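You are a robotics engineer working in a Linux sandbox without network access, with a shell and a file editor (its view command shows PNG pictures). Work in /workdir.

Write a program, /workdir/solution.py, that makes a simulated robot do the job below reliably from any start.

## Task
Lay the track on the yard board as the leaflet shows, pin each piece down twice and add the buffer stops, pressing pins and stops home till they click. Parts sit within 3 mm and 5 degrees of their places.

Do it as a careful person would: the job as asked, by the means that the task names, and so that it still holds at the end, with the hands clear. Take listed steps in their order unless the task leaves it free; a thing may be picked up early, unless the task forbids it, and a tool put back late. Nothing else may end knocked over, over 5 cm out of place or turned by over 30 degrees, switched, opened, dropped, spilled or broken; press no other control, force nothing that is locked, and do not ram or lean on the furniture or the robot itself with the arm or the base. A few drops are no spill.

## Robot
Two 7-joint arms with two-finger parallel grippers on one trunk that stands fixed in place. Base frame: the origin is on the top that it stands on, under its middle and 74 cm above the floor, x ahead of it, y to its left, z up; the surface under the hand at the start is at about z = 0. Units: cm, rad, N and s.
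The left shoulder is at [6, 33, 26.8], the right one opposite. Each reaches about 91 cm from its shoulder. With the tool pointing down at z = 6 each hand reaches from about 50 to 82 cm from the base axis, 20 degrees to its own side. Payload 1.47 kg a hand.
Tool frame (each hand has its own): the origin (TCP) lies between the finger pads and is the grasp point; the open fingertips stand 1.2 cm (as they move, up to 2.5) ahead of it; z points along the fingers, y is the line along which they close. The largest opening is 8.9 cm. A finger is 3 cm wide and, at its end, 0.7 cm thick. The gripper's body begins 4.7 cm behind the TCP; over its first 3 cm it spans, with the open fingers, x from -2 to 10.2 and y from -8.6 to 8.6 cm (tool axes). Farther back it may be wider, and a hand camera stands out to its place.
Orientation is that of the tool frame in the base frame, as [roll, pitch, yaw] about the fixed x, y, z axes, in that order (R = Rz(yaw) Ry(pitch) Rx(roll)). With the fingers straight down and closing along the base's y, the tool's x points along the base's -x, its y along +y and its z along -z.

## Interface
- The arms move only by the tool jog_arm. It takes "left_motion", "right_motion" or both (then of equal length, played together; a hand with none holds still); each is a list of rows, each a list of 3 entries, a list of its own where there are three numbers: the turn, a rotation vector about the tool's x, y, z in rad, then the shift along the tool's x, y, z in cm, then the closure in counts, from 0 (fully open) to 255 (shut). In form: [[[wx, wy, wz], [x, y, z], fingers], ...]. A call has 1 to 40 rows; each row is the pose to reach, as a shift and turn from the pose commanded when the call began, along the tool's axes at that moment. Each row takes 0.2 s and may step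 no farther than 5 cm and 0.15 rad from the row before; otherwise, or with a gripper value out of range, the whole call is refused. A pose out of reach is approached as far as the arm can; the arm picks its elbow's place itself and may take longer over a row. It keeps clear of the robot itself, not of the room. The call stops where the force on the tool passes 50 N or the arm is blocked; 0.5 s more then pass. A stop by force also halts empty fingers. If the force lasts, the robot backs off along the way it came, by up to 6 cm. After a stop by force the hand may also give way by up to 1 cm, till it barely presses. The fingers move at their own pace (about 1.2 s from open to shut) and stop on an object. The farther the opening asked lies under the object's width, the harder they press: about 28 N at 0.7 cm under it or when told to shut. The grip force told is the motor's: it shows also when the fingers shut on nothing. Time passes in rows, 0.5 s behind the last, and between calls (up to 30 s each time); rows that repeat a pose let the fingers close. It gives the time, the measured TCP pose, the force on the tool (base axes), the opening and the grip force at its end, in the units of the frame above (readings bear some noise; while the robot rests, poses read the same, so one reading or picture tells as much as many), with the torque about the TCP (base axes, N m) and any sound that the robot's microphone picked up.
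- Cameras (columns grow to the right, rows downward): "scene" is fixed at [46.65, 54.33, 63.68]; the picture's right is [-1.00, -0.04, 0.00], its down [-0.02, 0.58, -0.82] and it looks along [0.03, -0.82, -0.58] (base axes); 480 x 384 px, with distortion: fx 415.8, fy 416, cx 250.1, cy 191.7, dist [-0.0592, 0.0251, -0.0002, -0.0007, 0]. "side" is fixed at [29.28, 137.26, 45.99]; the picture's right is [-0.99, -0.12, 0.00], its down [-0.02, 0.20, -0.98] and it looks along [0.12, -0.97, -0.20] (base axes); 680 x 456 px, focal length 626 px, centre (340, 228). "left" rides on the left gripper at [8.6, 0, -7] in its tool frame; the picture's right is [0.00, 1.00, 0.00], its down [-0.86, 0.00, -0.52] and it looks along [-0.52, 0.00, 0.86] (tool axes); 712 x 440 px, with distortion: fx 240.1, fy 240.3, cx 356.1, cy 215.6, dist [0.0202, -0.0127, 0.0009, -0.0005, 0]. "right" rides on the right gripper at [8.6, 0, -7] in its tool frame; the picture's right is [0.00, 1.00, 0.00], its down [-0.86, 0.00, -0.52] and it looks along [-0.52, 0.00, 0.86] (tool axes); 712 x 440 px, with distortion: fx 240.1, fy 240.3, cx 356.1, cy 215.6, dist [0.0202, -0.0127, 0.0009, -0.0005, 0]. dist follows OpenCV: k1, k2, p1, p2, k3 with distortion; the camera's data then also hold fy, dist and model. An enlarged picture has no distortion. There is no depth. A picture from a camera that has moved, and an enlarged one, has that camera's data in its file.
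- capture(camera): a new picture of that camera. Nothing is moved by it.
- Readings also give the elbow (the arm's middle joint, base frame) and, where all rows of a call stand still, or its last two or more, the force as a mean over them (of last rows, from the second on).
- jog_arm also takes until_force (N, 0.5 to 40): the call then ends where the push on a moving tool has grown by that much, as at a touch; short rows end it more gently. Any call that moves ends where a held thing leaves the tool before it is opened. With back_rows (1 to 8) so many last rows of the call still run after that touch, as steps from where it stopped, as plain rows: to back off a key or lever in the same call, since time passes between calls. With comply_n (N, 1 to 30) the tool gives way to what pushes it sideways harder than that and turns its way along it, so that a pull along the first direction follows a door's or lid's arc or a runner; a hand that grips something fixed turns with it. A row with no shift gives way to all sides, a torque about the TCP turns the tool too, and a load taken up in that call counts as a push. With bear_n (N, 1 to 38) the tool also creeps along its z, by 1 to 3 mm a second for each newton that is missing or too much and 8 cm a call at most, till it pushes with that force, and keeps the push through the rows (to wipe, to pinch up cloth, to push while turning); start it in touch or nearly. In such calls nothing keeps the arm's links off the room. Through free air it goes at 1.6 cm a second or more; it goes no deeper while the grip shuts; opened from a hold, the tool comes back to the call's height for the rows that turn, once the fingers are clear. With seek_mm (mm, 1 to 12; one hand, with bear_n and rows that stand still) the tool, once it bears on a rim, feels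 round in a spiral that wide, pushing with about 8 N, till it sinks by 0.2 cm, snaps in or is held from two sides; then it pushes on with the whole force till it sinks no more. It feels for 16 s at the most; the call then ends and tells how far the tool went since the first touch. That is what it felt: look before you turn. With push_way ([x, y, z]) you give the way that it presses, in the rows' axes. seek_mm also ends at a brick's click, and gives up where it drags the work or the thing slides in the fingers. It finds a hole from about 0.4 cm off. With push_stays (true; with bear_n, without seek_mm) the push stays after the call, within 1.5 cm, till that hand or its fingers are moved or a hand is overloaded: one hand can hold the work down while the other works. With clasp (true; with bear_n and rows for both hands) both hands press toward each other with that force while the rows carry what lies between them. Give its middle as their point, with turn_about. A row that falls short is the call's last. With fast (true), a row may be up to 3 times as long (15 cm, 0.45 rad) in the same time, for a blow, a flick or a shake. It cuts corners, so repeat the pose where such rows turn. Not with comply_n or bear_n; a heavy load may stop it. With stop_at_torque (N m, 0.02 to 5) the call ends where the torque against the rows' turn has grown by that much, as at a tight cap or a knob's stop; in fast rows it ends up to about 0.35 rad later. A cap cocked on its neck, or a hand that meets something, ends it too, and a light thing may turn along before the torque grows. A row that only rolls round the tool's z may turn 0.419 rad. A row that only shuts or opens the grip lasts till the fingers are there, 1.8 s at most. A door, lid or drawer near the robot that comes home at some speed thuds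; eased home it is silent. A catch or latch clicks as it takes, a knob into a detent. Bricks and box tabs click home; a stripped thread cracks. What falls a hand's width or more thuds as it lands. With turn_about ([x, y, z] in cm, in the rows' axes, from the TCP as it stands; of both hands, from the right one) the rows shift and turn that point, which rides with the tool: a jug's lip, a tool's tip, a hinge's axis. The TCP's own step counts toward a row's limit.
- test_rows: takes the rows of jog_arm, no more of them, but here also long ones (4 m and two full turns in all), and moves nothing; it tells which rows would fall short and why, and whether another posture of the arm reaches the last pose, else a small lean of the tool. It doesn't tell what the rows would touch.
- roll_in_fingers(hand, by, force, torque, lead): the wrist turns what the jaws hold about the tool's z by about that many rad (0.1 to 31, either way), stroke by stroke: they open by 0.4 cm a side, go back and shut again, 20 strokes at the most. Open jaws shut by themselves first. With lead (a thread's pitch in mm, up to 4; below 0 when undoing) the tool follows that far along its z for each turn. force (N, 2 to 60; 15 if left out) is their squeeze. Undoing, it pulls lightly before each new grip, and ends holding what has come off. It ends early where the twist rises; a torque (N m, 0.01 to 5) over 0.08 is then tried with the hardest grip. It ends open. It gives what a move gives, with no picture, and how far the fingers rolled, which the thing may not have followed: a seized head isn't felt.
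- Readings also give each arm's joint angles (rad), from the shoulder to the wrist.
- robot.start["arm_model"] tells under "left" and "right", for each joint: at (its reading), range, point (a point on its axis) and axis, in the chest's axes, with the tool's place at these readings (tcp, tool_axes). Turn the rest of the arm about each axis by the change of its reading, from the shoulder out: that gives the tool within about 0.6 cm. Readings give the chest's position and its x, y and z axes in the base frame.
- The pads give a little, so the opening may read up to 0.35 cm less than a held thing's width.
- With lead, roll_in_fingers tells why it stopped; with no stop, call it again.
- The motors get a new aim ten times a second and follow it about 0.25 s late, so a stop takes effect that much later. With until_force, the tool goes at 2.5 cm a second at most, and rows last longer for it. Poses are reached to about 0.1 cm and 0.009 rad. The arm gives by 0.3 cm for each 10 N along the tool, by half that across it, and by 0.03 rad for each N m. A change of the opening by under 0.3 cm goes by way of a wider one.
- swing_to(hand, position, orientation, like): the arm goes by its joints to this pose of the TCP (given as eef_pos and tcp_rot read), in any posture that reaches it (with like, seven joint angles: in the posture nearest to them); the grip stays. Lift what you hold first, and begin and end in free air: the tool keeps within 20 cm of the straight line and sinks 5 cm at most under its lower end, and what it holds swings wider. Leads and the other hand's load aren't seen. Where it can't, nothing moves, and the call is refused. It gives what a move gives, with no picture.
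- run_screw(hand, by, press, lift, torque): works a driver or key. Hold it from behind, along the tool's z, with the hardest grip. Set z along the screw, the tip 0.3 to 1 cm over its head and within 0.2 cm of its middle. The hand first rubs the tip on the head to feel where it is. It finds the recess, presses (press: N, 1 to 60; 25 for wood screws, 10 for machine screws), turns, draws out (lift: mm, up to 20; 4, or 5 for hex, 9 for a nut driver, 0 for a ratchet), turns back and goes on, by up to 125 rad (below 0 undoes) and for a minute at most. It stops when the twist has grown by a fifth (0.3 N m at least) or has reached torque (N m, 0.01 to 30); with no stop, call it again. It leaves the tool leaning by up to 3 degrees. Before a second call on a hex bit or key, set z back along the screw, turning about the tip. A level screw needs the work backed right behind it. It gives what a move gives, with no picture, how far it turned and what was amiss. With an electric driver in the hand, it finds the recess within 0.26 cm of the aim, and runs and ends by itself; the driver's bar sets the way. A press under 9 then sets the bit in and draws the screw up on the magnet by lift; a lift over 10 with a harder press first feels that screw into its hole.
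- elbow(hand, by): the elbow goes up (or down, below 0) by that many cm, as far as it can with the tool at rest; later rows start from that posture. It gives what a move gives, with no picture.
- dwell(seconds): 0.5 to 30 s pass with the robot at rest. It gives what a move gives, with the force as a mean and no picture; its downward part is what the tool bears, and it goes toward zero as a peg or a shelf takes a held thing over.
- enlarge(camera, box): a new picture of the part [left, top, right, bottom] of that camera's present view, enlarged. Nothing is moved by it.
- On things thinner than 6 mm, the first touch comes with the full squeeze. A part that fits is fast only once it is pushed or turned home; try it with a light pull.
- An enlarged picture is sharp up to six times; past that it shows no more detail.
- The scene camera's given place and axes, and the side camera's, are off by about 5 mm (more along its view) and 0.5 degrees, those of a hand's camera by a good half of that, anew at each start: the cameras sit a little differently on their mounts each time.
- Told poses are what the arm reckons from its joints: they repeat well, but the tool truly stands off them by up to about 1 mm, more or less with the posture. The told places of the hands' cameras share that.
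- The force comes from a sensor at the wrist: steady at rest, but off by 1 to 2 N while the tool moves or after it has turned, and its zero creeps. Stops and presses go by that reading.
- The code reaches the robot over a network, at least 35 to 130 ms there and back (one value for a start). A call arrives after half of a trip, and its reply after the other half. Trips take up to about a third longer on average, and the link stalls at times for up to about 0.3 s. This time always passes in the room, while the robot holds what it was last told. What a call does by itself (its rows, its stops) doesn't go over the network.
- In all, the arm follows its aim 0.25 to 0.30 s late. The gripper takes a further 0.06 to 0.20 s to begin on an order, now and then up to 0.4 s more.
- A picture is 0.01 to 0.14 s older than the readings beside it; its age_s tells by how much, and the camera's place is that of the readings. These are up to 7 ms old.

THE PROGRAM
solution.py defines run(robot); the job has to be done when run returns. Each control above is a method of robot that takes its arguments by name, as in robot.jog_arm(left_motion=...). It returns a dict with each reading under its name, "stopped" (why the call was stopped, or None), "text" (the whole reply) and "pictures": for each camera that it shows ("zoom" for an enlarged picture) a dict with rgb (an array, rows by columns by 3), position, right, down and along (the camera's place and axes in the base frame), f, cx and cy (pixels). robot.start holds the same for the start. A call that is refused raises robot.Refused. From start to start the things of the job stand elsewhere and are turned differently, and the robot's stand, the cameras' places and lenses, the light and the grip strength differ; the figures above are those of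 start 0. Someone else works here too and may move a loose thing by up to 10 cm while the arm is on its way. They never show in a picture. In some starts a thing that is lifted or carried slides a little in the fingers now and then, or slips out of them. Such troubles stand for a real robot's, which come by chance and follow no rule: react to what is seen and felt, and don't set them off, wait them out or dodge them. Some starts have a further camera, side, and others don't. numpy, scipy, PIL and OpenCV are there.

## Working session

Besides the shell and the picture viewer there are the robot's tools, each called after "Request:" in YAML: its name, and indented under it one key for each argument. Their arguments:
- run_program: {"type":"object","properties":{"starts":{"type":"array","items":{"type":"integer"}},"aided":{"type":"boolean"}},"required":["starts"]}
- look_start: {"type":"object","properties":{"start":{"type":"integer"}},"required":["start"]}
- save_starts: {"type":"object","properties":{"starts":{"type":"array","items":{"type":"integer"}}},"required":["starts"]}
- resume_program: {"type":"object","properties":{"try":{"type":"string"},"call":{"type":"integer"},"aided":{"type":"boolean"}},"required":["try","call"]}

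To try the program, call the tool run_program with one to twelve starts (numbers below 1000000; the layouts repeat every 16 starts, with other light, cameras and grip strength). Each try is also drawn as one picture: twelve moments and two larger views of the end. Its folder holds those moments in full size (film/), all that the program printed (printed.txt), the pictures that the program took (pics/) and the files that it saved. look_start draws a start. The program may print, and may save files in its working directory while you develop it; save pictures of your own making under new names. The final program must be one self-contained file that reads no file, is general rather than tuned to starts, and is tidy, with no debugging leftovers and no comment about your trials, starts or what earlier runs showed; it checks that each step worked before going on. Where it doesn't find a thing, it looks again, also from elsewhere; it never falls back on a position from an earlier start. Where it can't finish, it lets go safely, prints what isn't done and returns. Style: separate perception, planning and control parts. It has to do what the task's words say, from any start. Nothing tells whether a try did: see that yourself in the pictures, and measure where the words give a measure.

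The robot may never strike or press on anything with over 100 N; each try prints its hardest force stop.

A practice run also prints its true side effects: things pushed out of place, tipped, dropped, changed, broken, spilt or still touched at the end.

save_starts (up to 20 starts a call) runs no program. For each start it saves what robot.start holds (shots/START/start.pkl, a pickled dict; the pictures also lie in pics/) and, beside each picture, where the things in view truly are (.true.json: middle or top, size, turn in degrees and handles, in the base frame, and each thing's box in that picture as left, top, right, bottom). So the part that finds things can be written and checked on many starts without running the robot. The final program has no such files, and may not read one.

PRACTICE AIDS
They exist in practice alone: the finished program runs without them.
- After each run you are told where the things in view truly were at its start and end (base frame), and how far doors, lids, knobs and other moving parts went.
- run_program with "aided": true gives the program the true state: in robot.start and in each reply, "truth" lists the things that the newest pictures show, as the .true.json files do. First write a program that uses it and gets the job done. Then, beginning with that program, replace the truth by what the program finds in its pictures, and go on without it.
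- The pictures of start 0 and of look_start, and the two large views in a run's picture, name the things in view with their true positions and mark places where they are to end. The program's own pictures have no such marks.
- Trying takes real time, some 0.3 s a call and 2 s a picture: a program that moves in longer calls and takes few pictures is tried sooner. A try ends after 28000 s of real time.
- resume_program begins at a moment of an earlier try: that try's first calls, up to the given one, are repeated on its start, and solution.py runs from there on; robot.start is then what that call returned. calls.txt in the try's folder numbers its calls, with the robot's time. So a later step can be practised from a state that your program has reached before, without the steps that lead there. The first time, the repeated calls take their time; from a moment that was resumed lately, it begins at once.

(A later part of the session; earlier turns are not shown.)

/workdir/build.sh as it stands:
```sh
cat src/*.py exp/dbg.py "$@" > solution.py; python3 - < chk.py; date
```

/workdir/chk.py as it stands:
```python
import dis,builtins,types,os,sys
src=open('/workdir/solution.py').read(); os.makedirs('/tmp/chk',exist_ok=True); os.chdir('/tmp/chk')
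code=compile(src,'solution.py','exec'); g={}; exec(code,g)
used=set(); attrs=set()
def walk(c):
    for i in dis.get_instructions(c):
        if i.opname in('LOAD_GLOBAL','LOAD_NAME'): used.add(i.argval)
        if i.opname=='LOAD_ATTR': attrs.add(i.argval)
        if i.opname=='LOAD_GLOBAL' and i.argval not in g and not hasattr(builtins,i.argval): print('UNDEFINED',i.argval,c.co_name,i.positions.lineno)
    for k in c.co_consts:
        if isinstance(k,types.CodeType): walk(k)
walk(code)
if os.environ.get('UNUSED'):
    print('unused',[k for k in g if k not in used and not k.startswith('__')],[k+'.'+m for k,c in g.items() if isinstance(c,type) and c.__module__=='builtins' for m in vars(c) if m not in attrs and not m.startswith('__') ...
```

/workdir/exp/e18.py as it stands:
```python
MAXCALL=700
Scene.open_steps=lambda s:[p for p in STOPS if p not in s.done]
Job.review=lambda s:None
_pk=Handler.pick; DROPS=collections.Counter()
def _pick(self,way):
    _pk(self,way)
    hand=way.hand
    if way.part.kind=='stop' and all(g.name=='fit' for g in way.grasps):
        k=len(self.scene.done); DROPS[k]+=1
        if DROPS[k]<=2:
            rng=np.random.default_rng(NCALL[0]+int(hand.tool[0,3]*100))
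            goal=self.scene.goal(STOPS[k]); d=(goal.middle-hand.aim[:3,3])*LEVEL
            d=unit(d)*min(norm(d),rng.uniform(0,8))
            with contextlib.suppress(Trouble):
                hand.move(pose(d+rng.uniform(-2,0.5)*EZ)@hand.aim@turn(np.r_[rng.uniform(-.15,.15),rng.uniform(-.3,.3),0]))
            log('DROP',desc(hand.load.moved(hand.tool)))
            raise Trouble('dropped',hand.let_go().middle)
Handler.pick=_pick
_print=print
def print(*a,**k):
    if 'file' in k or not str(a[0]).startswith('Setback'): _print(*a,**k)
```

```bash
cd /workdir && cat src/f_job.py
```

```text
# ======================================================================================
# The job
# ======================================================================================

FEELING_FORCE, PRESSING_FORCE = 12, 22
TRIES_PER_STEP = 24
SETBACKS = (Trouble, ValueError, IndexError, cv2.error)


class Job:
    """Works through the leaflet's steps, and repeats each until it is seen or heard to be done."""

    def __init__(self, robot):
        self.link = Link(robot)
        self.left, self.right = Hand(self.link, "left"), Hand(self.link, "right")
        self.left.other, self.right.other = self.right, self.left
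        self.scout = Scout(self.left, self.right)
        self.handler, self.scene = Handler(self.scout), self.scout.scene
        self.tries, self.vain_presses = collections.Counter(), 0

    def open_steps(self):
        if self.link.pops:
            print("Setback: something popped loose")
        while self.link.pops:
            self.scene.loosen(self.link.pops.pop())
        return self.scene.open_steps()

    def work(self):
        self.scout.get_bearings(self.link.robot.start["pictures"])
        while self.open_steps():
            step = self.open_steps()[0]
            self.tries[step] += 1
            if self.tries[step] > TRIES_PER_STEP:
                raise Trouble(f"the {step.kind} does not go into its place")
            try:
                self.attempt(step)
                if not self.open_steps():
                    self.review()
            except SETBACKS as setback:
                print("Setback:", setback)
                self.recover(getattr(setback, "spot", None))
                if self.tries[step] % 4 == 0:
                    self.stand_clear()

    def attempt(self, step):
        """Work toward that step. A pin or a stop that stands in its place is pressed; if that fails, it is set anew."""
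        standing = self.scene.standing_in(self.scene.goal(step))
        if standing and self.vain_presses < 3:
            self.vain_presses += 1
            self.press_home(self.scene.goal(step))
            self.vain_presses = 0
            self.scene.forget(standing)
            self.scene.done.append(step)
        else:
            self.vain_presses = 0
            {"pin": self.pin_down, "stop": self.add_stop}.get(step.kind, self.lay_piece)(step)

    def recover(self, spot=None):
        """After a setback: get both hands up and empty, and look over the spot where things may have changed."""
        for hand in (self.right, self.left):
            with contextlib.suppress(*SETBACKS):
                hand.rise()
        for hand in (self.right, self.left):
            with contextlib.suppress(*SETBACKS):
                if hand.load is not None:
                    self.handler.put_down(hand)
            with contextlib.suppress(*SETBACKS):
                hand.rise()
        if spot is not None:
            with contextlib.suppress(*SETBACKS):
                self.scout.survey(spot)

    def review(self):
        """Look over the finished board; a step that no longer shows as done is opened again."""
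        for along in (-18, 0, 18):
            self.scout.observe(Sight(apply(self.scene.board, (along, 0, 3)), 11, bearing(self.scene.board[:3, 0])))

    def stand_clear(self):
        self.recover()
        for hand in (self.left, self.right):
            with contextlib.suppress(*SETBACKS):
                hand.make_room()

    def hand_for(self, chains):
        """The right hand, unless the left one follows one of these chains of poses far more easily."""
        left, right = (hand.strains(chains, 2 * HEAD_RADIUS).min() for hand in (self.left, self.right))
        return self.left if left + 4 < right else self.right

    def lay_piece(self, step):
        scene, hand = self.scene, self.right
        self.scout.measure_place(step)
        goal = scene.goal(step)
        if neighbours(goal, scene.small_parts(), 0.5):
            return self.handler.clear_round(goal, 0.5)
        piece = self.scout.inspect(min(self.scout.find(step.kind), key=lambda part: norm(part.middle - goal.middle)))
        if self.open_steps()[0] is not step:
            return
        if ring_error(piece, goal) > 0.2:
            way = self.handler.plan(piece, piece_grasps(piece), [hand], goal)
            if len(self.handler.failures(piece)) % 3 == 2:
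                return self.handler.drag_clear(piece, hand)
            if not way.grasps:
                return self.make_way(piece, goal)
            self.handler.pick(way)
            piece = self.scout.inspect(self.set_piece(hand, goal))
        if ring_error(piece, goal) <= 0.2:
            scene.forget(piece)
            scene.done.append(step)

    def make_way(self, piece, goal):
        """Make room for the fingers, where the piece is to go or where it lies."""
        handler = self.handler
        if handler.plan(piece, piece_grasps(piece), [self.right]).grasps:
            handler.clear_round(goal, 3.5)
        elif any(not handler.failures(part) for part in neighbours(piece, self.scene.small_parts(), 2)):
            handler.clear_round(piece, 2)
        else:
            handler.drag_clear(piece, self.right)

    def set_piece(self, hand, goal):
        """Bring the held piece down between the shoulders of its road, end to end with the track before it."""
        places = places_of(goal)
        tools = [place @ inv(hand.load.frame) for place in places]
        relief = self.handler.relief()
        place = places[hand.travel([approach(tool, hand.opening, hand.load) for tool in tools],
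                                   [min(tightness(Grasp("fit", tool, hand.opening, hand.opening + 0.7, 0), relief), 50)
                                    for tool in tools])]
        ahead = 0.25 * goal.frame[:3, 0]
        for height in (1.6, 0.45):
            held = hand.load.moved(hand.tool)
            views = [hand.look(ring, 2) for ring in apply(held.frame, rings_of(held.kind))]
            hand.load = find_held_piece(views, held).moved(inv(hand.tool))
            target = pose(ahead + height * EZ) @ place @ inv(hand.load.frame)
            over = raised(target, hand.aim[2, 3] - target[2, 3])
            if hand.move(over, target, step=0.35, until_force=5)["stopped"]:
                raise Trouble(f"the {goal.kind} meets something over its place")
        hand.settle(pose(-ahead) @ target)
        hand.lower(0.6, step=0.12)
        piece = hand.let_go(0.8)
        self.scene.loose.append(piece)
        hand.rise()
        return piece

    def pin_down(self, step):
        """Put a pin into that hole; one that lies in the way is used first."""
        goal = self.scene.goal(step)
        near = neighbours(goal, self.scene.small_parts(), 1.8)[:1]
        if near and near[0].kind != "pin":
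            return self.handler.clear_round(goal, 1.8)
        held = Part("pin", pose((fingertip(2 * HEAD_RADIUS) - HEAD_GRIP) * EZ))
        hand = self.hand_for(pinning_chains(held, apply(goal.frame, HEAD_HALF * EZ)))
        self.handler.fetch_pin(near or self.scout.find("pin"), hand)
        if not hand.is_free:
            if not self.insert_pin(hand, goal):
                self.press_home(goal)
            self.scene.done.append(step)

    def insert_pin(self, hand, goal):
        """Feel the held pin through its ring into the hole, press it and let go; tell whether it clicked."""
        def shows_slid():
            held = hand.load.moved(hand.tool)
            return abs(pin_slide(hand.look(held.middle, 2), held.frame)) > 0.2

        over_hole = apply(goal.frame, HEAD_HALF * EZ)
        chains = pinning_chains(hand.load, over_hole)
        _, over, tool = chains[hand.travel(chains)]
        may_have_slid = shows_slid()
        ring = find_ring(hand.look(over_hole, 1.6), over_hole, 0.6)
        if ring is None:
            raise Trouble("the ring is not over its hole", over_hole)
        self.scene.follow(over_hole, (over_hole + ring) / 2)
        way = [pose(ring - over_hole) @ over]
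        if may_have_slid:
            hand.move(way.pop())
            if shows_slid():
                raise Trouble("the pin has slid in the fingers")
        for offset in search_offsets(tool[:3, 0], 0.27):
            hand.settle(*way, pose(ring - over_hole + offset + 0.4 * EZ) @ tool)
            if not hand.lower(0.4 + 0.6, step=0.14, force=3.5) or hand.tool[2, 3] < tool[2, 3] - 0.4:
                return self.push_in(hand, pose((ring - over_hole) / 2 + offset - RING_HEIGHT * EZ) @ tool, 0.2)
            way = [raised(hand.aim, 0.6)]
        raise Trouble("the needle does not find the ring")

    def push_in(self, hand, tool, spacing):
        """Press at spots round this pose, in which the load touches the board, until it sinks; then let go of it.

        Tells whether it clicked.
        """
        clicks = self.link.clicks
        for offset in search_offsets(tool[:3, 0], spacing):
            hand.move(pose(offset + 0.3 * EZ) @ tool)
            slack = hand.force
            hand.press(3)
            if hand.press(FEELING_FORCE) > 0.17 or self.link.clicks > clicks:
                if self.link.clicks == clicks:
                    hand.press(PRESSING_FORCE)
                hand.ease(slack)
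                hand.let_go()
                hand.rise()
                return self.link.clicks > clicks
            hand.shift(0.4 * EZ)
        raise Trouble(f"the {hand.load.kind} does not find its hole")

    def press_home(self, goal):
        """Press on a pin or a stop that stands in its place with shut fingertips, until it sits."""
        spot = apply(goal.frame, (-HEAD_HALF if goal.kind == "pin" else STOP_BALLAST[0, 2]) * EZ)
        tools = touching_poses(spot, bearing(goal.frame[:3, 1]) + compass(8 if goal.kind == "pin" else 2))
        chains = [approach(raised(tool, 0.7), 0) for tool in tools]
        hand = self.hand_for(chains)
        hand.claim(spot, 14)
        hand.grip(0)
        tool = tools[hand.travel(chains)]
        clicks = self.link.clicks
        hand.lower(hand.aim[2, 3] - tool[2, 3] + 0.2, step=0.15)
        hand.press(PRESSING_FORCE)
        seated = self.link.clicks > clicks or -0.35 < hand.tool[2, 3] - tool[2, 3] < 0.2
        hand.rise()
        if not seated:
            raise Trouble(f"the {goal.kind} does not go home", spot)

    def add_stop(self, step):
        scene, handler, hands = self.scene, self.handler, [self.right, self.left]
        self.scout.measure_place(step)
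        goal = scene.goal(step)

        def plan(stop):
            return handler.plan(stop, [grasp for grasp in stop_grasps(stop) if grasp.name == "fit"], hands, goal)

        if neighbours(goal, scene.loose, 0.5):
            return handler.clear_round(goal, 0.5)
        easiest = min(map(plan, self.scout.find("stop")), key=lambda way: way.cost)
        way = plan(self.scout.inspect(easiest.part, easiest.hand))
        if not way.grasps:
            return handler.move_aside(way.part)
        handler.pick(way)
        hand = way.hand
        tool = raised(goal.frame, PEG_LENGTH) @ inv(hand.load.frame)
        hand.claim(goal.middle, 14)
        hand.travel([approach(tool, hand.opening, hand.load)])
        held = hand.load.moved(hand.tool)
        if not shows(hand.look(held.middle, 3), held, 0.65):
            raise Trouble("the stop has slid in the fingers")
        if hand.lower(hand.aim[2, 3] - tool[2, 3] - 0.7, step=0.4, force=5):
            raise Trouble("the stop meets something over its socket")
        if not self.push_in(hand, tool, 0.25):
            self.press_home(goal)
        scene.done.append(step)


def run(robot):
    job = Job(robot)
    try:
        job.work()
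    except SETBACKS as setback:
        print("Giving up:", setback)
    job.stand_clear()
    left_over = count_kinds(job.open_steps())
    print("Not done: " + ", ".join(f"{count} x {kind}" for kind, count in left_over.items()) if left_over else "Done.")
```

```bash
cd /workdir && sh build.sh exp/e18.py
```

```text
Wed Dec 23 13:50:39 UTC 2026
```

Request:
run_program:
  starts: [109,12,5,23]
  aided: true

```text
start 109: the program ran to its end; ended at 1024 s after 481 calls; force stops 0; side effects: none; picture: runs/054_start109/film.png
truly, at the start (base frame, cm): yard board middle [43.9, -31.1, 1.6], turned 135.0 degrees; ballasted track point middle [48.2, -10.3, 1.8], turned 135.0 degrees; ballasted straight track middle [81.2, -36.9, 1.8], turned 137.0 degrees; ballasted straight track middle [67.0, -23.6, 1.8], turned 137.0 degrees; ballasted curved track middle [62.3, -28.8, 1.8], turned 137.0 degrees; ballasted straight track middle [76.5, -42.0, 1.8], turned 137.0 degrees; push pin middle [36.6, 15.9, 0.6], turned -162.0 degrees; push pin middle [42.1, 7.5, 0.6], turned -141.0 degrees; push pin middle [55.2, -4.5, 0.6], turned -174.0 degrees; push pin middle [62.3, -8.0, 0.6], turned -12.0 degrees; push pin middle [26.8, 15.6, 0.6], turned -66.0 degrees; push pin middle [20.2, 1.0, 0.6], turned 94.0 degrees; push pin middle [35.4, 5.5, 1.2], turned 178.0 degrees; push pin middle [22.7, 9.2, 0.6], turned -23.0 degrees; push pin middle [24.0, 14.8, 0.6], turned 42.0 degrees; push pin middle [52.8, -2.8, 0.6], turned -62.0 degrees
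truly, at the end (base frame, cm): yard board middle [43.8, -30.9, 1.6], turned 135.0 degrees; ballasted track point middle [48.2, -10.3, 1.8], turned 135.0 degrees; ballasted straight track middle [81.2, -36.9, 1.8], turned 137.0 degrees; ballasted straight track middle [67.0, -23.6, 1.8], turned 137.0 degrees; ballasted curved track middle [62.3, -28.8, 1.8], turned 137.0 degrees; ballasted straight track middle [76.5, -42.0, 1.8], turned 137.0 degrees; push pin middle [36.6, 15.9, 0.6], turned -162.0 degrees; push pin middle [42.1, 7.5, 0.6], turned -141.0 degrees; push pin middle [55.2, -4.5, 0.6], turned -174.0 degrees; push pin middle [62.3, -8.0, 0.6], turned -12.0 degrees; push pin middle [26.8, 15.6, 0.6], turned -66.0 degrees; push pin middle [20.2, 1.0, 0.6], turned 94.0 degrees; push pin middle [35.4, 5.5, 1.2], turned 178.0 degrees; push pin middle [22.7, 9.2, 0.6], turned -23.0 degrees; push pin middle [24.0, 14.8, 0.6], turned 42.0 degrees; push pin middle [52.8, -2.8, 0.6], turned -62.0 degrees
Done.
481 calls 6 troubles

start 12: the program ran to its end; ended at 867 s after 454 calls; force stops 0; side effects: none; picture: runs/054_start12/film.png
truly, at the start (base frame, cm): yard board middle [47.4, -41.7, 1.6], turned 135.0 degrees; ballasted track point middle [51.8, -20.9, 1.8], turned 135.0 degrees; ballasted straight track middle [85.4, -48.5, 1.8], turned 131.0 degrees; ballasted straight track middle [72.7, -33.8, 1.8], turned 131.0 degrees; ballasted curved track middle [67.4, -38.4, 1.8], turned 131.0 degrees; ballasted straight track middle [80.2, -53.1, 1.8], turned 131.0 degrees; push pin middle [47.6, -2.1, 0.6], turned 67.0 degrees; push pin middle [45.7, 0.1, 0.6], turned -64.0 degrees; push pin middle [49.5, -28.1, 1.2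], turned 53.0 degrees; push pin middle [30.2, -4.3, 2.5], turned 18.0 degrees; push pin middle [21.1, -4.6, 0.6], turned -48.0 degrees; push pin middle [24.7, 6.1, 0.6], turned -10.0 degrees; push pin middle [48.3, -24.7, 1.2], turned -31.0 degrees; push pin middle [36.6, -13.9, 2.5], turned -117.0 degrees; push pin middle [39.1, -0.5, 1.5], turned 135.0 degrees; push pin middle [39.9, -3.4, 1.2], turned -11.0 degrees
truly, at the end (base frame, cm): yard board middle [47.4, -41.6, 1.6], turned 135.0 degrees; ballasted track point middle [51.8, -20.9, 1.8], turned 135.0 degrees; ballasted straight track middle [85.4, -48.5, 1.8], turned 131.0 degrees; ballasted straight track middle [72.7, -33.8, 1.8], turned 131.0 degrees; ballasted curved track middle [67.4, -38.4, 1.8], turned 131.0 degrees; ballasted straight track middle [80.2, -53.1, 1.8], turned 131.0 degrees; push pin middle [47.6, -2.1, 0.6], turned 67.0 degrees; push pin middle [45.7, 0.1, 0.6], turned -64.0 degrees; push pin middle [49.5, -28.1, 1.2], turned 53.0 degrees; push pin middle [30.2, -4.3, 2.5], turned 18.0 degrees; push pin middle [21.1, -4.6, 0.6], turned -48.0 degrees; push pin middle [24.7, 6.1, 0.6], turned -10.0 degrees; push pin middle [48.3, -24.7, 1.2], turned -31.0 degrees; push pin middle [36.6, -13.9, 2.5], turned -116.0 degrees; push pin middle [39.1, -0.5, 1.5], turned 135.0 degrees; push pin middle [39.9, -3.4, 1.2], turned -11.0 degrees
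Done.
454 calls 5 troubles

start 5: the program ran to its end; ended at 799 s after 405 calls; force stops 0; side effects: none; picture: runs/054_start5/film.png
truly, at the start (base frame, cm): yard board middle [47.4, -41.7, 1.6], turned 135.0 degrees; ballasted track point middle [51.8, -20.9, 1.8], turned 135.0 degrees; ballasted straight track middle [85.3, -47.9, 1.8], turned 132.0 degrees; ballasted straight track middle [72.3, -33.5, 1.8], turned 132.0 degrees; ballasted curved track middle [67.1, -38.2, 1.8], turned 132.0 degrees; ballasted straight track middle [80.1, -52.6, 1.8], turned 132.0 degrees; push pin middle [44.5, -25.5, 0.6], turned 59.0 degrees; push pin middle [32.7, 3.7, 0.6], turned -16.0 degrees; push pin middle [42.8, 1.7, 0.6], turned 16.0 degrees; push pin middle [50.8, -27.8, 1.2], turned -161.0 degrees; push pin middle [27.5, -13.6, 0.6], turned 144.0 degrees; push pin middle [52.9, -7.2, 0.6], turned -120.0 degrees; push pin middle [36.9, -3.3, 1.2], turned 45.0 degrees; push pin middle [41.1, -20.0, 0.7], turned -46.0 degrees; push pin middle [37.1, -13.4, 2.5], turned 153.0 degrees; push pin middle [20.3, -9.5, 0.6], turned 104.0 degrees
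truly, at the end (base frame, cm): yard board middle [47.4, -41.7, 1.6], turned 135.0 degrees; ballasted track point middle [51.8, -20.9, 1.8], turned 135.0 degrees; ballasted straight track middle [85.3, -47.9, 1.8], turned 132.0 degrees; ballasted straight track middle [72.3, -33.5, 1.8], turned 132.0 degrees; ballasted curved track middle [67.1, -38.2, 1.8], turned 132.0 degrees; ballasted straight track middle [80.1, -52.6, 1.8], turned 132.0 degrees; push pin middle [44.5, -25.5, 0.6], turned 59.0 degrees; push pin middle [32.7, 3.7, 0.6], turned -16.0 degrees; push pin middle [42.8, 1.7, 0.6], turned 16.0 degrees; push pin middle [50.8, -27.8, 1.2], turned -161.0 degrees; push pin middle [27.5, -13.6, 0.6], turned 144.0 degrees; push pin middle [52.9, -7.2, 0.6], turned -120.0 degrees; push pin middle [36.9, -3.3, 1.2], turned 45.0 degrees; push pin middle [41.1, -20.0, 0.7], turned -46.0 degrees; push pin middle [37.1, -13.4, 2.5], turned 154.0 degrees; push pin middle [20.3, -9.5, 0.6], turned 104.0 degrees
Done.
405 calls 5 troubles

start 23: the program ran to its end; ended at 694 s after 345 calls; force stops 0; side effects: none; picture: runs/054_start23/film.png
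truly, at the start (base frame, cm): yard board middle [47.4, -41.7, 1.6], turned 135.0 degrees; ballasted track point middle [51.8, -20.9, 1.8], turned 135.0 degrees; ballasted straight track middle [84.5, -49.1, 1.8], turned 131.0 degrees; ballasted straight track middle [71.9, -34.4, 1.8], turned 131.0 degrees; ballasted curved track middle [66.6, -38.9, 1.8], turned 131.0 degrees; ballasted straight track middle [79.2, -53.7, 1.8], turned 131.0 degrees; push pin middle [35.5, -15.4, 0.6], turned 30.0 degrees; push pin middle [60.6, -19.8, 1.2], turned -53.0 degrees; push pin middle [31.9, -13.2, 0.6], turned -135.0 degrees; push pin middle [47.4, -23.9, 1.2], turned 91.0 degrees; push pin middle [16.2, 0.1, 0.6], turned -127.0 degrees; push pin middle [18.9, -15.1, 0.6], turned 64.0 degrees; push pin middle [26.9, -3.5, 0.6], turned -122.0 degrees; push pin middle [48.5, -6.6, 0.6], turned 142.0 degrees; push pin middle [26.5, -14.9, 0.6], turned -20.0 degrees; push pin middle [14.2, -10.6, 0.6], turned -86.0 degrees
truly, at the end (base frame, cm): yard board middle [47.4, -41.6, 1.6], turned 135.0 degrees; ballasted track point middle [51.8, -20.9, 1.8], turned 135.0 degrees; ballasted straight track middle [84.5, -49.1, 1.8], turned 131.0 degrees; ballasted straight track middle [71.9, -34.4, 1.8], turned 131.0 degrees; ballasted curved track middle [66.6, -38.9, 1.8], turned 131.0 degrees; ballasted straight track middle [79.2, -53.7, 1.8], turned 131.0 degrees; push pin middle [35.5, -15.4, 0.6], turned 30.0 degrees; push pin middle [60.6, -19.8, 1.2], turned -53.0 degrees; push pin middle [32.0, -12.2, 0.6], turned 35.0 degrees; push pin middle [47.4, -23.9, 1.2], turned 91.0 degrees; push pin middle [16.2, 0.1, 0.6], turned -127.0 degrees; push pin middle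 [18.9, -15.1, 0.6], turned 64.0 degrees; push pin middle [26.9, -3.5, 0.6], turned -122.0 degrees; push pin middle [48.5, -6.6, 0.6], turned 142.0 degrees; push pin middle [31.2, -14.2, 0.6], turned -154.0 degrees; push pin middle [14.2, -10.6, 0.6], turned -86.0 degrees
Done.
345 calls 4 troubles
```

```bash
cd /workdir && cat src/a_geom.py src/b_parts.py src/c0_view.py src/c1_calib.py
```

```text
"""Lay the yard's track as the leaflet shows, pin it down and add the buffer stops.

Units are cm, rad and N. Poses are 4 x 4 matrices, in the base frame unless a name says otherwise.
The file has five parts: geometry, perception, planning, control and the job itself.
"""
import collections
import contextlib
import functools
import itertools

import cv2
import numpy as np
from scipy import ndimage
from scipy.optimize import least_squares
from scipy.spatial.transform import Rotation

# ======================================================================================
# Geometry
# ======================================================================================

DEG = np.pi / 180
EX, EY, EZ = np.eye(3)
LEVEL = EX + EY


def unit(v):
    v = np.asarray(v, float)
    return v / np.maximum(np.linalg.norm(v, axis=-1, keepdims=True), 1e-12)


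def norm(v):
    return np.linalg.norm(v, axis=-1)


def rot(vector):
    return Rotation.from_rotvec(vector).as_matrix()


def rotvec(matrix):
    return Rotation.from_matrix(matrix).as_rotvec()


def pose(position=(0, 0, 0), axes=None):
    T = np.eye(4)
    T[:3, 3] = position
    if axes is not None:
        T[:3, :3] = axes
    return T


def turn(vector):
    return pose(axes=rot(vector))


def nudge(six):
    """The pose of a shift (first three numbers) and a rotation vector (last three)."""
    return pose(six[:3], rot(six[3:6]))


def flat_pose(x, y, z, yaw):
    return pose((x, y, z), rot(yaw * EZ))


def inv(T):
    return pose(-T[:3, :3].T @ T[:3, 3], T[:3, :3].T)


def apply(T, points):
    return np.asarray(points, float) @ T[:3, :3].T + T[:3, 3]


def raised(T, height):
    return pose(height * EZ) @ T


def backed(T, distance):
    return T @ pose(-distance * EZ)


def heading(angle):
    return np.array([np.cos(angle), np.sin(angle), 0.0])


def compass(count):
    return np.arange(count) * 2 * np.pi / count


def bearing(v):
    return float(np.arctan2(v[1], v[0]))


def angle_between(a, b):
    return float(np.arccos(np.clip(unit(a) @ unit(b), -1, 1)))


def axes_from(z, x):
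    """Axes with the given z, and x as near to the given one as can be."""
    z = unit(z)
    y = unit(np.cross(z, x))
    return np.column_stack([np.cross(y, z), y, z])


def pointing_down(yaw, tilt=0.0):
    """Tool axes with the camera's side toward yaw and the fingers tilted toward that side."""
    return axes_from(-EZ, heading(yaw)) @ rot(tilt * EY)


def pose_gap(A, B):
    """Distance and angle between two poses."""
    return float(norm(A[:3, 3] - B[:3, 3])), float(norm(rotvec(A[:3, :3].T @ B[:3, :3])))


def corners(low, high):
    return np.where([(i, j, k) for i in (0, 1) for j in (0, 1) for k in (0, 1)], high, low).astype(float)


class Box:
    """A solid block, given by its lowest and highest corner in some frame."""

    def __init__(self, frame, low, high):
        low, high = np.array(low, float), np.array(high, float)
        self.frame = frame @ pose((low + high) / 2)
        self.half = (high - low) / 2

    def corners(self):
        return apply(self.frame, corners(-self.half, self.half))

    def distance(self, points):
        """Distance from the surface, below zero inside."""
        out = np.abs((points - self.frame[:3, 3]) @ self.frame[:3, :3]) - self.half
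        return norm(np.maximum(out, 0)) + np.minimum(out.max(axis=-1), 0)


def distance_to(boxes, points):
    nearest = np.full(np.shape(points)[:-1], 1e3)
    for box in boxes:
        nearest = np.minimum(nearest, box.distance(points))
    return nearest


class Trouble(Exception):
    """A step did not work out; spot is where things may no longer lie as they did."""

    def __init__(self, message, spot=None):
        super().__init__(message)
        self.spot = spot


class Refusal(Trouble):
    """The robot turned a call down, and nothing moved."""


# ======================================================================================
# The shapes of the gripper and of the kit
# ======================================================================================

FULL_OPENING, FINGER_HALF = 8.9, 1.6
CAMERA_PLACE = np.array([8.625, 0, -7])
TOLD_MOUNT = pose(CAMERA_PLACE, axes_from((-0.518, 0, 0.8554), EY))


def fingertip(opening):
    """How far the fingertips stand ahead of the TCP; the fingers swing on 5.5 cm links."""
    return float(np.sqrt(5.5 ** 2 - (opening / 2 - 0.9) ** 2) - 3.0)


# The board's frame lies on the table under its middle, x toward the buffer stops.
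BOARD_TOP = 2.1
BOARD_HALF = np.array([28.5, 8.0])
CURVE_RADIUS, CURVE_ANGLE = 43.8, 22.5 * DEG
PIECE_LENGTH = CURVE_RADIUS * np.sin(CURVE_ANGLE)
ROAD_OFFSET = CURVE_RADIUS * (1 - np.cos(CURVE_ANGLE))
TRACK_START = -26.2
TRACK_WIDTH, RAILS_WIDTH = 3.3, 1.9
SLEEPER_HEIGHT, RING_HEIGHT, TRACK_HEIGHT = 0.8, 0.85, 1.1
RING_SHARES = np.array([2.5, 14.5]) / 17
SOCKETS = np.array([[26.2, ROAD_OFFSET, BOARD_TOP], [26.2, -ROAD_OFFSET, BOARD_TOP]])


def road(bend, shares, offset=0.0):
    """Points beside the middle line of a road that starts along x and bends left (1), right (-1) or not."""
    shares = np.asarray(shares, float)
    if not bend:
        return np.stack([PIECE_LENGTH * shares, offset + 0 * shares, 0 * shares], axis=-1)
    angle, radius = CURVE_ANGLE * shares, CURVE_RADIUS - bend * offset
    return np.stack([radius * np.sin(angle), bend * (CURVE_RADIUS - radius * np.cos(angle)), 0 * angle], axis=-1)


# A piece's frame lies on its underside where its roads start; the rings sit on the first road.
ROADS = {"straight": (0,), "curve": (-1,), "point": (0, 1)}


def rings_of(kind):
    return road(ROADS[kind][0], RING_SHARES) + RING_HEIGHT * EZ


LAYOUT = [("point", flat_pose(TRACK_START, -ROAD_OFFSET, BOARD_TOP, 0)),
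          ("straight", flat_pose(TRACK_START + PIECE_LENGTH, -ROAD_OFFSET, BOARD_TOP, 0)),
          ("straight", flat_pose(TRACK_START + 2 * PIECE_LENGTH, -ROAD_OFFSET, BOARD_TOP, 0)),
          ("curve", flat_pose(TRACK_START + PIECE_LENGTH, 0, BOARD_TOP, CURVE_ANGLE)),
          ("straight", flat_pose(TRACK_START + 2 * PIECE_LENGTH, ROAD_OFFSET, BOARD_TOP, 0))]
HOLES = np.vstack([apply(place, rings_of(kind) * LEVEL) for kind, place in LAYOUT])


# A pin's frame lies in the middle of its head, z toward the needle. Profiles are (z, radius).
HEAD_HALF, HEAD_RADIUS, NEEDLE_END = 0.85, 0.6, 2.35
HEAD_GRIP = 0.48  # how far down the head the fingertips may reach without meeting the rails
HEAD_PROFILES = [[(-0.85, 0.54), (-0.81, 0.595), (-0.62, 0.595), (-0.51, 0.43)], [(-0.7, 0.43), (0.7, 0.43)],
                 [(0.49, 0.43), (0.67, 0.595), (0.82, 0.595), (0.85, 0.54)]]


def turned_solid(profile):
    return np.array([radius * heading(angle) + z * EZ for z, radius in profile for angle in compass(28)])


HEAD_SOLIDS = [turned_solid(profile) for profile in HEAD_PROFILES]
HEAD_FACE = turned_solid([(HEAD_HALF, 0.54)])


def pin_pose(centre, axis):
    return pose(centre, axes_from(axis, EZ if abs(unit(axis)[2]) < 0.9 else EX))


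# A buffer stop's frame lies under its peg, x away from the red beam.
PEG_LENGTH, STOP_WIDTH = 0.6, 3.2
BEAM_MIDDLE = np.array([-1.275, 0, 2.6])
BEAM = BEAM_MIDDLE + corners((-0.25, -1.6, -0.25), (0.25, 1.6, 0.25))
BEAM_TOP = BEAM[1::2]
STOP_BODY = corners((-1.15, -1.57, PEG_LENGTH), (1.15, 1.57, 2.33))
STOP_BALLAST = np.array([(-0.7, -1.41, 2.35), (0.98, -1.41, 2.35), (0.98, 1.41, 2.35), (-0.7, 1.41, 2.35)])
STOP_PEG = corners((-0.35, -0.65, 0), (0.35, 0.65, PEG_LENGTH))
# The directions, in a stop's frame, that point down when it rests on a level surface.
STOP_RESTS = np.array([rot(pitch * DEG * EY) @ -EZ for pitch in (0, 34, -34, 80, -90, -167)]
                      + [rot(roll * DEG * EX) @ -EZ for roll in (32, -32, 90, -90)])

# The frame of the tray with the cork block lies on the table under the block's middle.
TRAY_TOP, BATTEN_TOP, CORK_TOP = 0.6, 1.3, 2.4
CORK_HALF = np.array([8.8, 3.3])
CORK_HOLES = np.array([(x, y, CORK_TOP) for x in np.arange(-2, 3) * 3.7 for y in (-1.8, 1.8)])
TRAY_BLOCKS = ([((-29.0, -10.2, 0), (10.0, 3.8, TRAY_TOP)), ((*-CORK_HALF, 0), (*CORK_HALF, CORK_TOP))]
               + [((x - 0.3, -8.9, 0), (x + 0.3, -5.8, 1.2)) for x in (-4.8, -3.1, 3.2, 4.9)]
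               + [((x - 0.4, -8.2, 0), (x + 0.4, 1.8, BATTEN_TOP)) for x in (-25.3, -14.25)])
# What lies under a straight or a curve as it comes: its share of a tray, and two battens.
BED_BLOCKS = ([((-9.7, -3.5, 0), (9.7, 3.5, TRAY_TOP))]
              + [((x - 0.4, -3.5, 0), (x + 0.4, 3.5, BATTEN_TOP)) for x in (-5.5, 5.5)])


def road_blocks(bend):
    half = PIECE_LENGTH / 8 + 0.1 * abs(bend)
    frames = [flat_pose(*road(bend, share), bend * CURVE_ANGLE * share) for share in np.arange(1, 8, 2) / 8]
    return [Box(frame, (-half, -width / 2, 0), (half, width / 2, top))
            for frame in frames for width, top in ((TRACK_WIDTH, SLEEPER_HEIGHT), (RAILS_WIDTH, TRACK_HEIGHT))]


BLOCKS = {kind: [box for bend in bends for box in road_blocks(bend)] for kind, bends in ROADS.items()}
BLOCKS["pin"] = [Box(pose(), (-HEAD_RADIUS, -HEAD_RADIUS, -HEAD_HALF), (HEAD_RADIUS, HEAD_RADIUS, HEAD_HALF)),
                 Box(pose(), (-0.1, -0.1, HEAD_HALF), (0.1, 0.1, NEEDLE_END))]
BLOCKS["stop"] = [Box(pose(), (-1.5, -1.6, PEG_LENGTH), (1.2, 1.6, 2.85)),
                  Box(pose(), (-0.5, -0.7, 0), (0.5, 0.7, PEG_LENGTH))]
MIDDLES = {"pin": np.zeros(3), "stop": 2 * EZ, **{kind: rings_of(kind).mean(axis=0) for kind in ROADS}}


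class Part:
    """A track piece, a pin or a stop, with its pose."""

    def __init__(self, kind, frame):
        self.kind, self.frame = kind, frame
        self.middle = apply(frame, MIDDLES[kind])

    def moved(self, change):
        return Part(self.kind, change @ self.frame)

    def boxes(self):
        return [Box(self.frame @ box.frame, -box.half, box.half) for box in BLOCKS[self.kind]]

    def corners(self):
        return np.vstack([box.corners() for box in self.boxes()])


# The leaflet's steps in their order, each as the part in its place on the board.
PIECES = [Part(kind, place) for kind, place in LAYOUT]
PINS = [Part("pin", pin_pose(hole + (RING_HEIGHT + HEAD_HALF) * EZ, -EZ)) for hole in HOLES]
STOPS = [Part("stop", pose(socket - PEG_LENGTH * EZ)) for socket in SOCKETS]
STEPS = PIECES[:1] + PINS[:2] + PIECES[1:] + PINS[2:] + STOPS


def count_kinds(parts):
    return collections.Counter(part.kind for part in parts)


def pins_of(piece):
    first = 2 * PIECES.index(piece)
    return PINS[first:first + 2]


# ======================================================================================
# Perception
# ======================================================================================

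def camera_frame(picture):
    axes = np.column_stack([picture["right"], picture["down"], picture["along"]])
    return pose(picture["position"], Rotation.from_matrix(axes).as_matrix())


class View:
    """A picture together with its camera."""

    def __init__(self, picture, tool=None, mount=None, opening=None):
        self.rgb = np.asarray(picture["rgb"], np.float32)
        self.height, self.width = self.rgb.shape[:2]
        self.frame = camera_frame(picture) if tool is None else tool @ mount
        self.focal = np.array([picture["f"], picture.get("fy", picture["f"])])
        self.centre = np.array([picture["cx"], picture["cy"]]) - 0.5
        self.dist = np.array(picture.get("dist", np.zeros(5)), float)
        self.tool, self.opening = tool, opening
        self.gray = self.rgb.mean(axis=2)

    @property
    def eye(self):
        return self.frame[:3, 3]

    def project(self, points, frame=None):
        local = apply(inv(self.frame if frame is None else frame), points)
        depth = np.maximum(local[..., 2], 1e-3)
        x, y = local[..., 0] / depth, local[..., 1] / depth
        if self.dist.any():
            k1, k2, p1, p2, _ = self.dist
            x, y = np.clip(x, -5, 5), np.clip(y, -5, 5)
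            r2 = np.minimum(x * x + y * y, 3.5)
            gain = 1 + k1 * r2 + k2 * r2 * r2
            x, y = (x * gain + 2 * p1 * x * y + p2 * (r2 + 2 * x * x),
                    y * gain + 2 * p2 * x * y + p1 * (r2 + 2 * y * y))
        return np.stack([x, y], axis=-1) * self.focal + self.centre

    def rays(self, pixels):
        flat = (np.asarray(pixels, float).reshape(-1, 1, 2) - self.centre) / self.focal
        if self.dist.any() and len(flat):
            flat = cv2.undistortPoints(flat, np.eye(3), self.dist)
        rays = unit(np.column_stack([flat[:, 0], np.ones(len(flat))])) @ self.frame[:3, :3].T
        return rays.reshape(np.shape(pixels)[:-1] + (3,))

    def on_level(self, pixels, z):
        """Where the rays of these pixels meet the level z."""
        rays = self.rays(pixels)
        return self.eye + rays * ((z - self.eye[2]) / np.minimum(rays[..., 2:], -1e-3))

    def scale(self, point):
        """Pixels per cm at that point."""
        return self.focal[0] / max((point - self.eye) @ self.frame[:3, 2], 1.0)

    def holds(self, pixels, border=0):
        x, y = pixels[..., 0], pixels[..., 1]
        return (x >= border) & (x <= self.width - 1 - border) & (y >= border) & (y <= self.height - 1 - border)


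def sample(image, pixels):
    return ndimage.map_coordinates(image, [pixels[..., 1], pixels[..., 0]], order=1, mode="nearest")


def triangulate(views, pixels):
    """The point where the rays of one pixel from each view meet, and by how much they miss it."""
    rays = np.array([view.rays(pixel) for view, pixel in zip(views, pixels)])
    across = np.eye(3) - np.einsum("ni,nj->nij", rays, rays)
    point = np.linalg.lstsq(across.sum(axis=0), sum(a @ view.eye for a, view in zip(across, views)), rcond=None)[0]
    return point, norm(across[0] @ (point - views[0].eye))


def finger_outlines(opening):
    """Corner points of the blocks that make up the fingers and the gripper's body, in the tool frame."""
    half, tip = opening / 2, fingertip(opening)
    blocks = [((-1.7, half - 0.03, tip - 3.9), (1.7, half + 0.8, tip + 0.05)),
              ((-1.1, half, tip - 4), (1.1, half + 1.45, tip - 1)),
              ((-1.6, half, -8), (1.6, half + 2.2, tip - 3.6)),
              ((-1.2, half + 1, -8), (1.2, half + 6.5, tip - 4.8))]
    outlines = [corners(low, high) * (1, side, 1) for low, high in blocks for side in (-1, 1)]
    return outlines + [corners((-3.3, -9, -8), (3.3, 9, -4.5))]


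def hidden_by_fingers(view):
    """The pixels that the camera's own gripper covers."""
    mask = np.zeros((view.height, view.width), np.uint8)
    if view.tool is not None:
        for block in finger_outlines(view.opening):
            pixels = np.round(view.project(apply(view.tool, block))).astype(np.int32)
            cv2.fillConvexPoly(mask, cv2.convexHull(pixels), 1)
    return mask.astype(bool)


def in_sight(view, points, border=6):
    pixels = view.project(points)
    covered = ndimage.maximum_filter(hidden_by_fingers(view), 2 * border + 1)
    return view.holds(pixels, border) & (sample(covered.astype(np.float32), pixels) < 0.5)


def rising_edges(image, pixels, normals, reach):
    """Along each normal, where the image rises most (in pixels from the given one), and by how much."""
    steps = np.arange(-reach - 3, reach + 3.01, 0.5)
    profile = sample(image, pixels[:, None] + steps[:, None] * normals[:, None])
    slope = ndimage.gaussian_filter1d(profile, 2.0, axis=1, order=1)
    best = 6 + slope[:, 6:-6].argmax(axis=1)
    before, peak, after = (slope[np.arange(len(best)), best + k] for k in (-1, 0, 1))
    bend = np.minimum(before - 2 * peak + after, -1e-9)
    return steps[best] + 0.5 * np.clip(0.5 * (before - after) / bend, -1, 1), 6 * peak


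def image_normals(view, points, tangents, outward, frame=None):
    """Pixels of points on edges, and the edges' outward normals in the picture."""
    pixels = view.project(points, frame)
    along = unit(view.project(points + 0.05 * tangents, frame) - pixels)
    normals = along[:, ::-1] * (1, -1)
    away = view.project(points + 0.05 * outward, frame) - pixels
    return pixels, normals * np.sign(np.sum(normals * away, axis=1, keepdims=True))


# Edges of a finger that show against the background: both ends, from the pad's face and the tip, and the way out.
FINGER_EDGES = np.array([[(-1.1, 0.005, 0.015), (0.9, 0.005, 0.015), (0, -1, 0)],
                         [(-1.565, 0.005, -0.6), (-1.565, 0.005, -2.8), (0, -1, 0)],
                         [(1.52, 0.71, -0.5), (1.52, 0.71, -1.4), (0, 1, 0)],
                         [(1.5, 0.3, -0.07), (1.5, 0.6, -0.07), (0, 0, 1)]])


def finger_edges(opening):
    """Points on those edges of both fingers, with tangents and ways out, in the tool frame."""
    parts = []
    for first, last, outward in FINGER_EDGES:
        points = np.linspace(first, last, 8) + (0, 0.5065 * opening, fingertip(opening) - 0.004 * opening)
        part = np.array([points, np.tile(unit(last - first), (8, 1)), np.tile(outward, (8, 1))])
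        parts += [part, part * (1, -1, 1)]
    return np.concatenate(parts, axis=1)


def match_fingers(view, mount, reach):
    """Points on the fingers' edges (tool frame), the pixels where they show and the normals there."""
    points, tangents, outward = finger_edges(view.opening)
    pixels, normals = image_normals(view, points, tangents, outward, mount)
    shade = np.sqrt(ndimage.gaussian_filter(view.gray, 0.7))
    offsets, rises = rising_edges(shade, pixels, normals, reach)
    good = view.holds(pixels, reach + 3) & (rises > 0.8)
    return points[good], (pixels + offsets[:, None] * normals)[good], normals[good]


def finger_misfit(views, matches, mount):
    """How far the fingers' edges show from where this mount puts them, in cm."""
    return np.concatenate([np.sum((view.project(points, mount) - pixels) * normals, axis=1) * 12 / view.focal[0]
                           for view, (points, pixels, normals) in zip(views, matches)])


MOUNT_SPREAD = np.array([0.3, 0.3, 0.3, 0.15 * DEG, 0.15 * DEG, 0.15 * DEG])


def mount_from_fingers(views, told):
    """The camera's true place on the hand, from pictures of the fingers; the first shows them nearly shut."""
    view = views[0]
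    pixels, normals = image_normals(view, *finger_edges(view.opening), told)
    shade = np.sqrt(ndimage.gaussian_filter(view.gray, 2))
    scale = view.focal[0] / 12
    shifts = np.stack(np.meshgrid(*[np.arange(-0.8, 0.8, 0.02) * scale] * 2), axis=-1).reshape(-1, 1, 2)
    contrast = sample(shade, pixels + 4 * normals + shifts) - 1.5 * sample(shade, pixels - 4 * normals + shifts)
    change = np.zeros(6)
    change[:2] = -shifts[contrast.mean(axis=1).argmax(), 0] / scale
    for reach in (14, 6, 3):
        matches = [match_fingers(view, told @ nudge(change), reach) for view in views]
        change = least_squares(lambda x: np.r_[finger_misfit(views, matches, told @ nudge(x)) / 0.02, x / MOUNT_SPREAD],
                               change, loss="cauchy" if reach < 14 else "soft_l1", f_scale=1.5).x
    misfit = np.abs(finger_misfit(views, matches, told @ nudge(change)))
    if np.sum(misfit < 0.025) < 42 * len(views):
        raise Trouble("the fingers do not show clearly")
    return told @ nudge(change)


def patch(view, image, centre, radius, cell):
    """The image as seen from straight above on the level of centre, and the cells' places."""
    steps = np.arange(-round(radius / cell), round(radius / cell) + 1) * cell
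    places = centre + np.stack([*np.meshgrid(steps, steps), np.zeros((len(steps),) * 2)], axis=-1)
    return sample(image, view.project(places)), places


def peak_place(score, places):
    """Where the score is highest, to a part of a cell, and its value there."""
    i, j = np.unravel_index(score[1:-1, 1:-1].argmax(), score[1:-1, 1:-1].shape)
    around = score[i:i + 3, j:j + 3]
    place = places[i + 1, j + 1].copy()
    for line, step in ((around[:, 1], places[1, 0] - places[0, 0]), (around[1], places[0, 1] - places[0, 0])):
        place += step * np.clip(0.5 * (line[0] - line[2]) / min(line[0] - 2 * line[1] + line[2], -1e-9), -1, 1)
    return place, float(around[1, 1])


def find_hole(view, guess, reach):
    """The small dark hole near the guess, on its level, or None."""
    cell = 0.03
    gray, places = patch(view, view.gray, guess, reach + 0.4, cell)
    gray = ndimage.gaussian_filter(gray, 0.06 / cell)
    rim = np.abs(np.hypot(*np.mgrid[-11:12, -11:12]) - 10.5) < 0.6
    darkness = 1 - gray / np.maximum(ndimage.minimum_filter(gray, footprint=rim), 1)
    darkness[norm(places - guess) > reach] = -1
    place, depth = peak_place(darkness, places)
    if depth < 0.15:
        return None
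    return peak_place(np.where(norm(places - place) < 0.15, -gray, -255), places)[0]


def find_socket(view, guess, reach):
    """The middle of the dark socket near the guess, on its level, or None."""
    cell = 0.03
    gray, places = patch(view, view.gray, guess, reach + 1.2, cell)
    labels = ndimage.label(ndimage.gaussian_filter(gray, 1.5) < 0.68 * np.median(gray))[0]
    inside = labels == np.bincount(labels[norm(places - guess) < 0.5], minlength=2)[1:].argmax() + 1
    return places[inside].mean(axis=0) if 0.8 < inside.sum() * cell ** 2 < 2.4 else None
```

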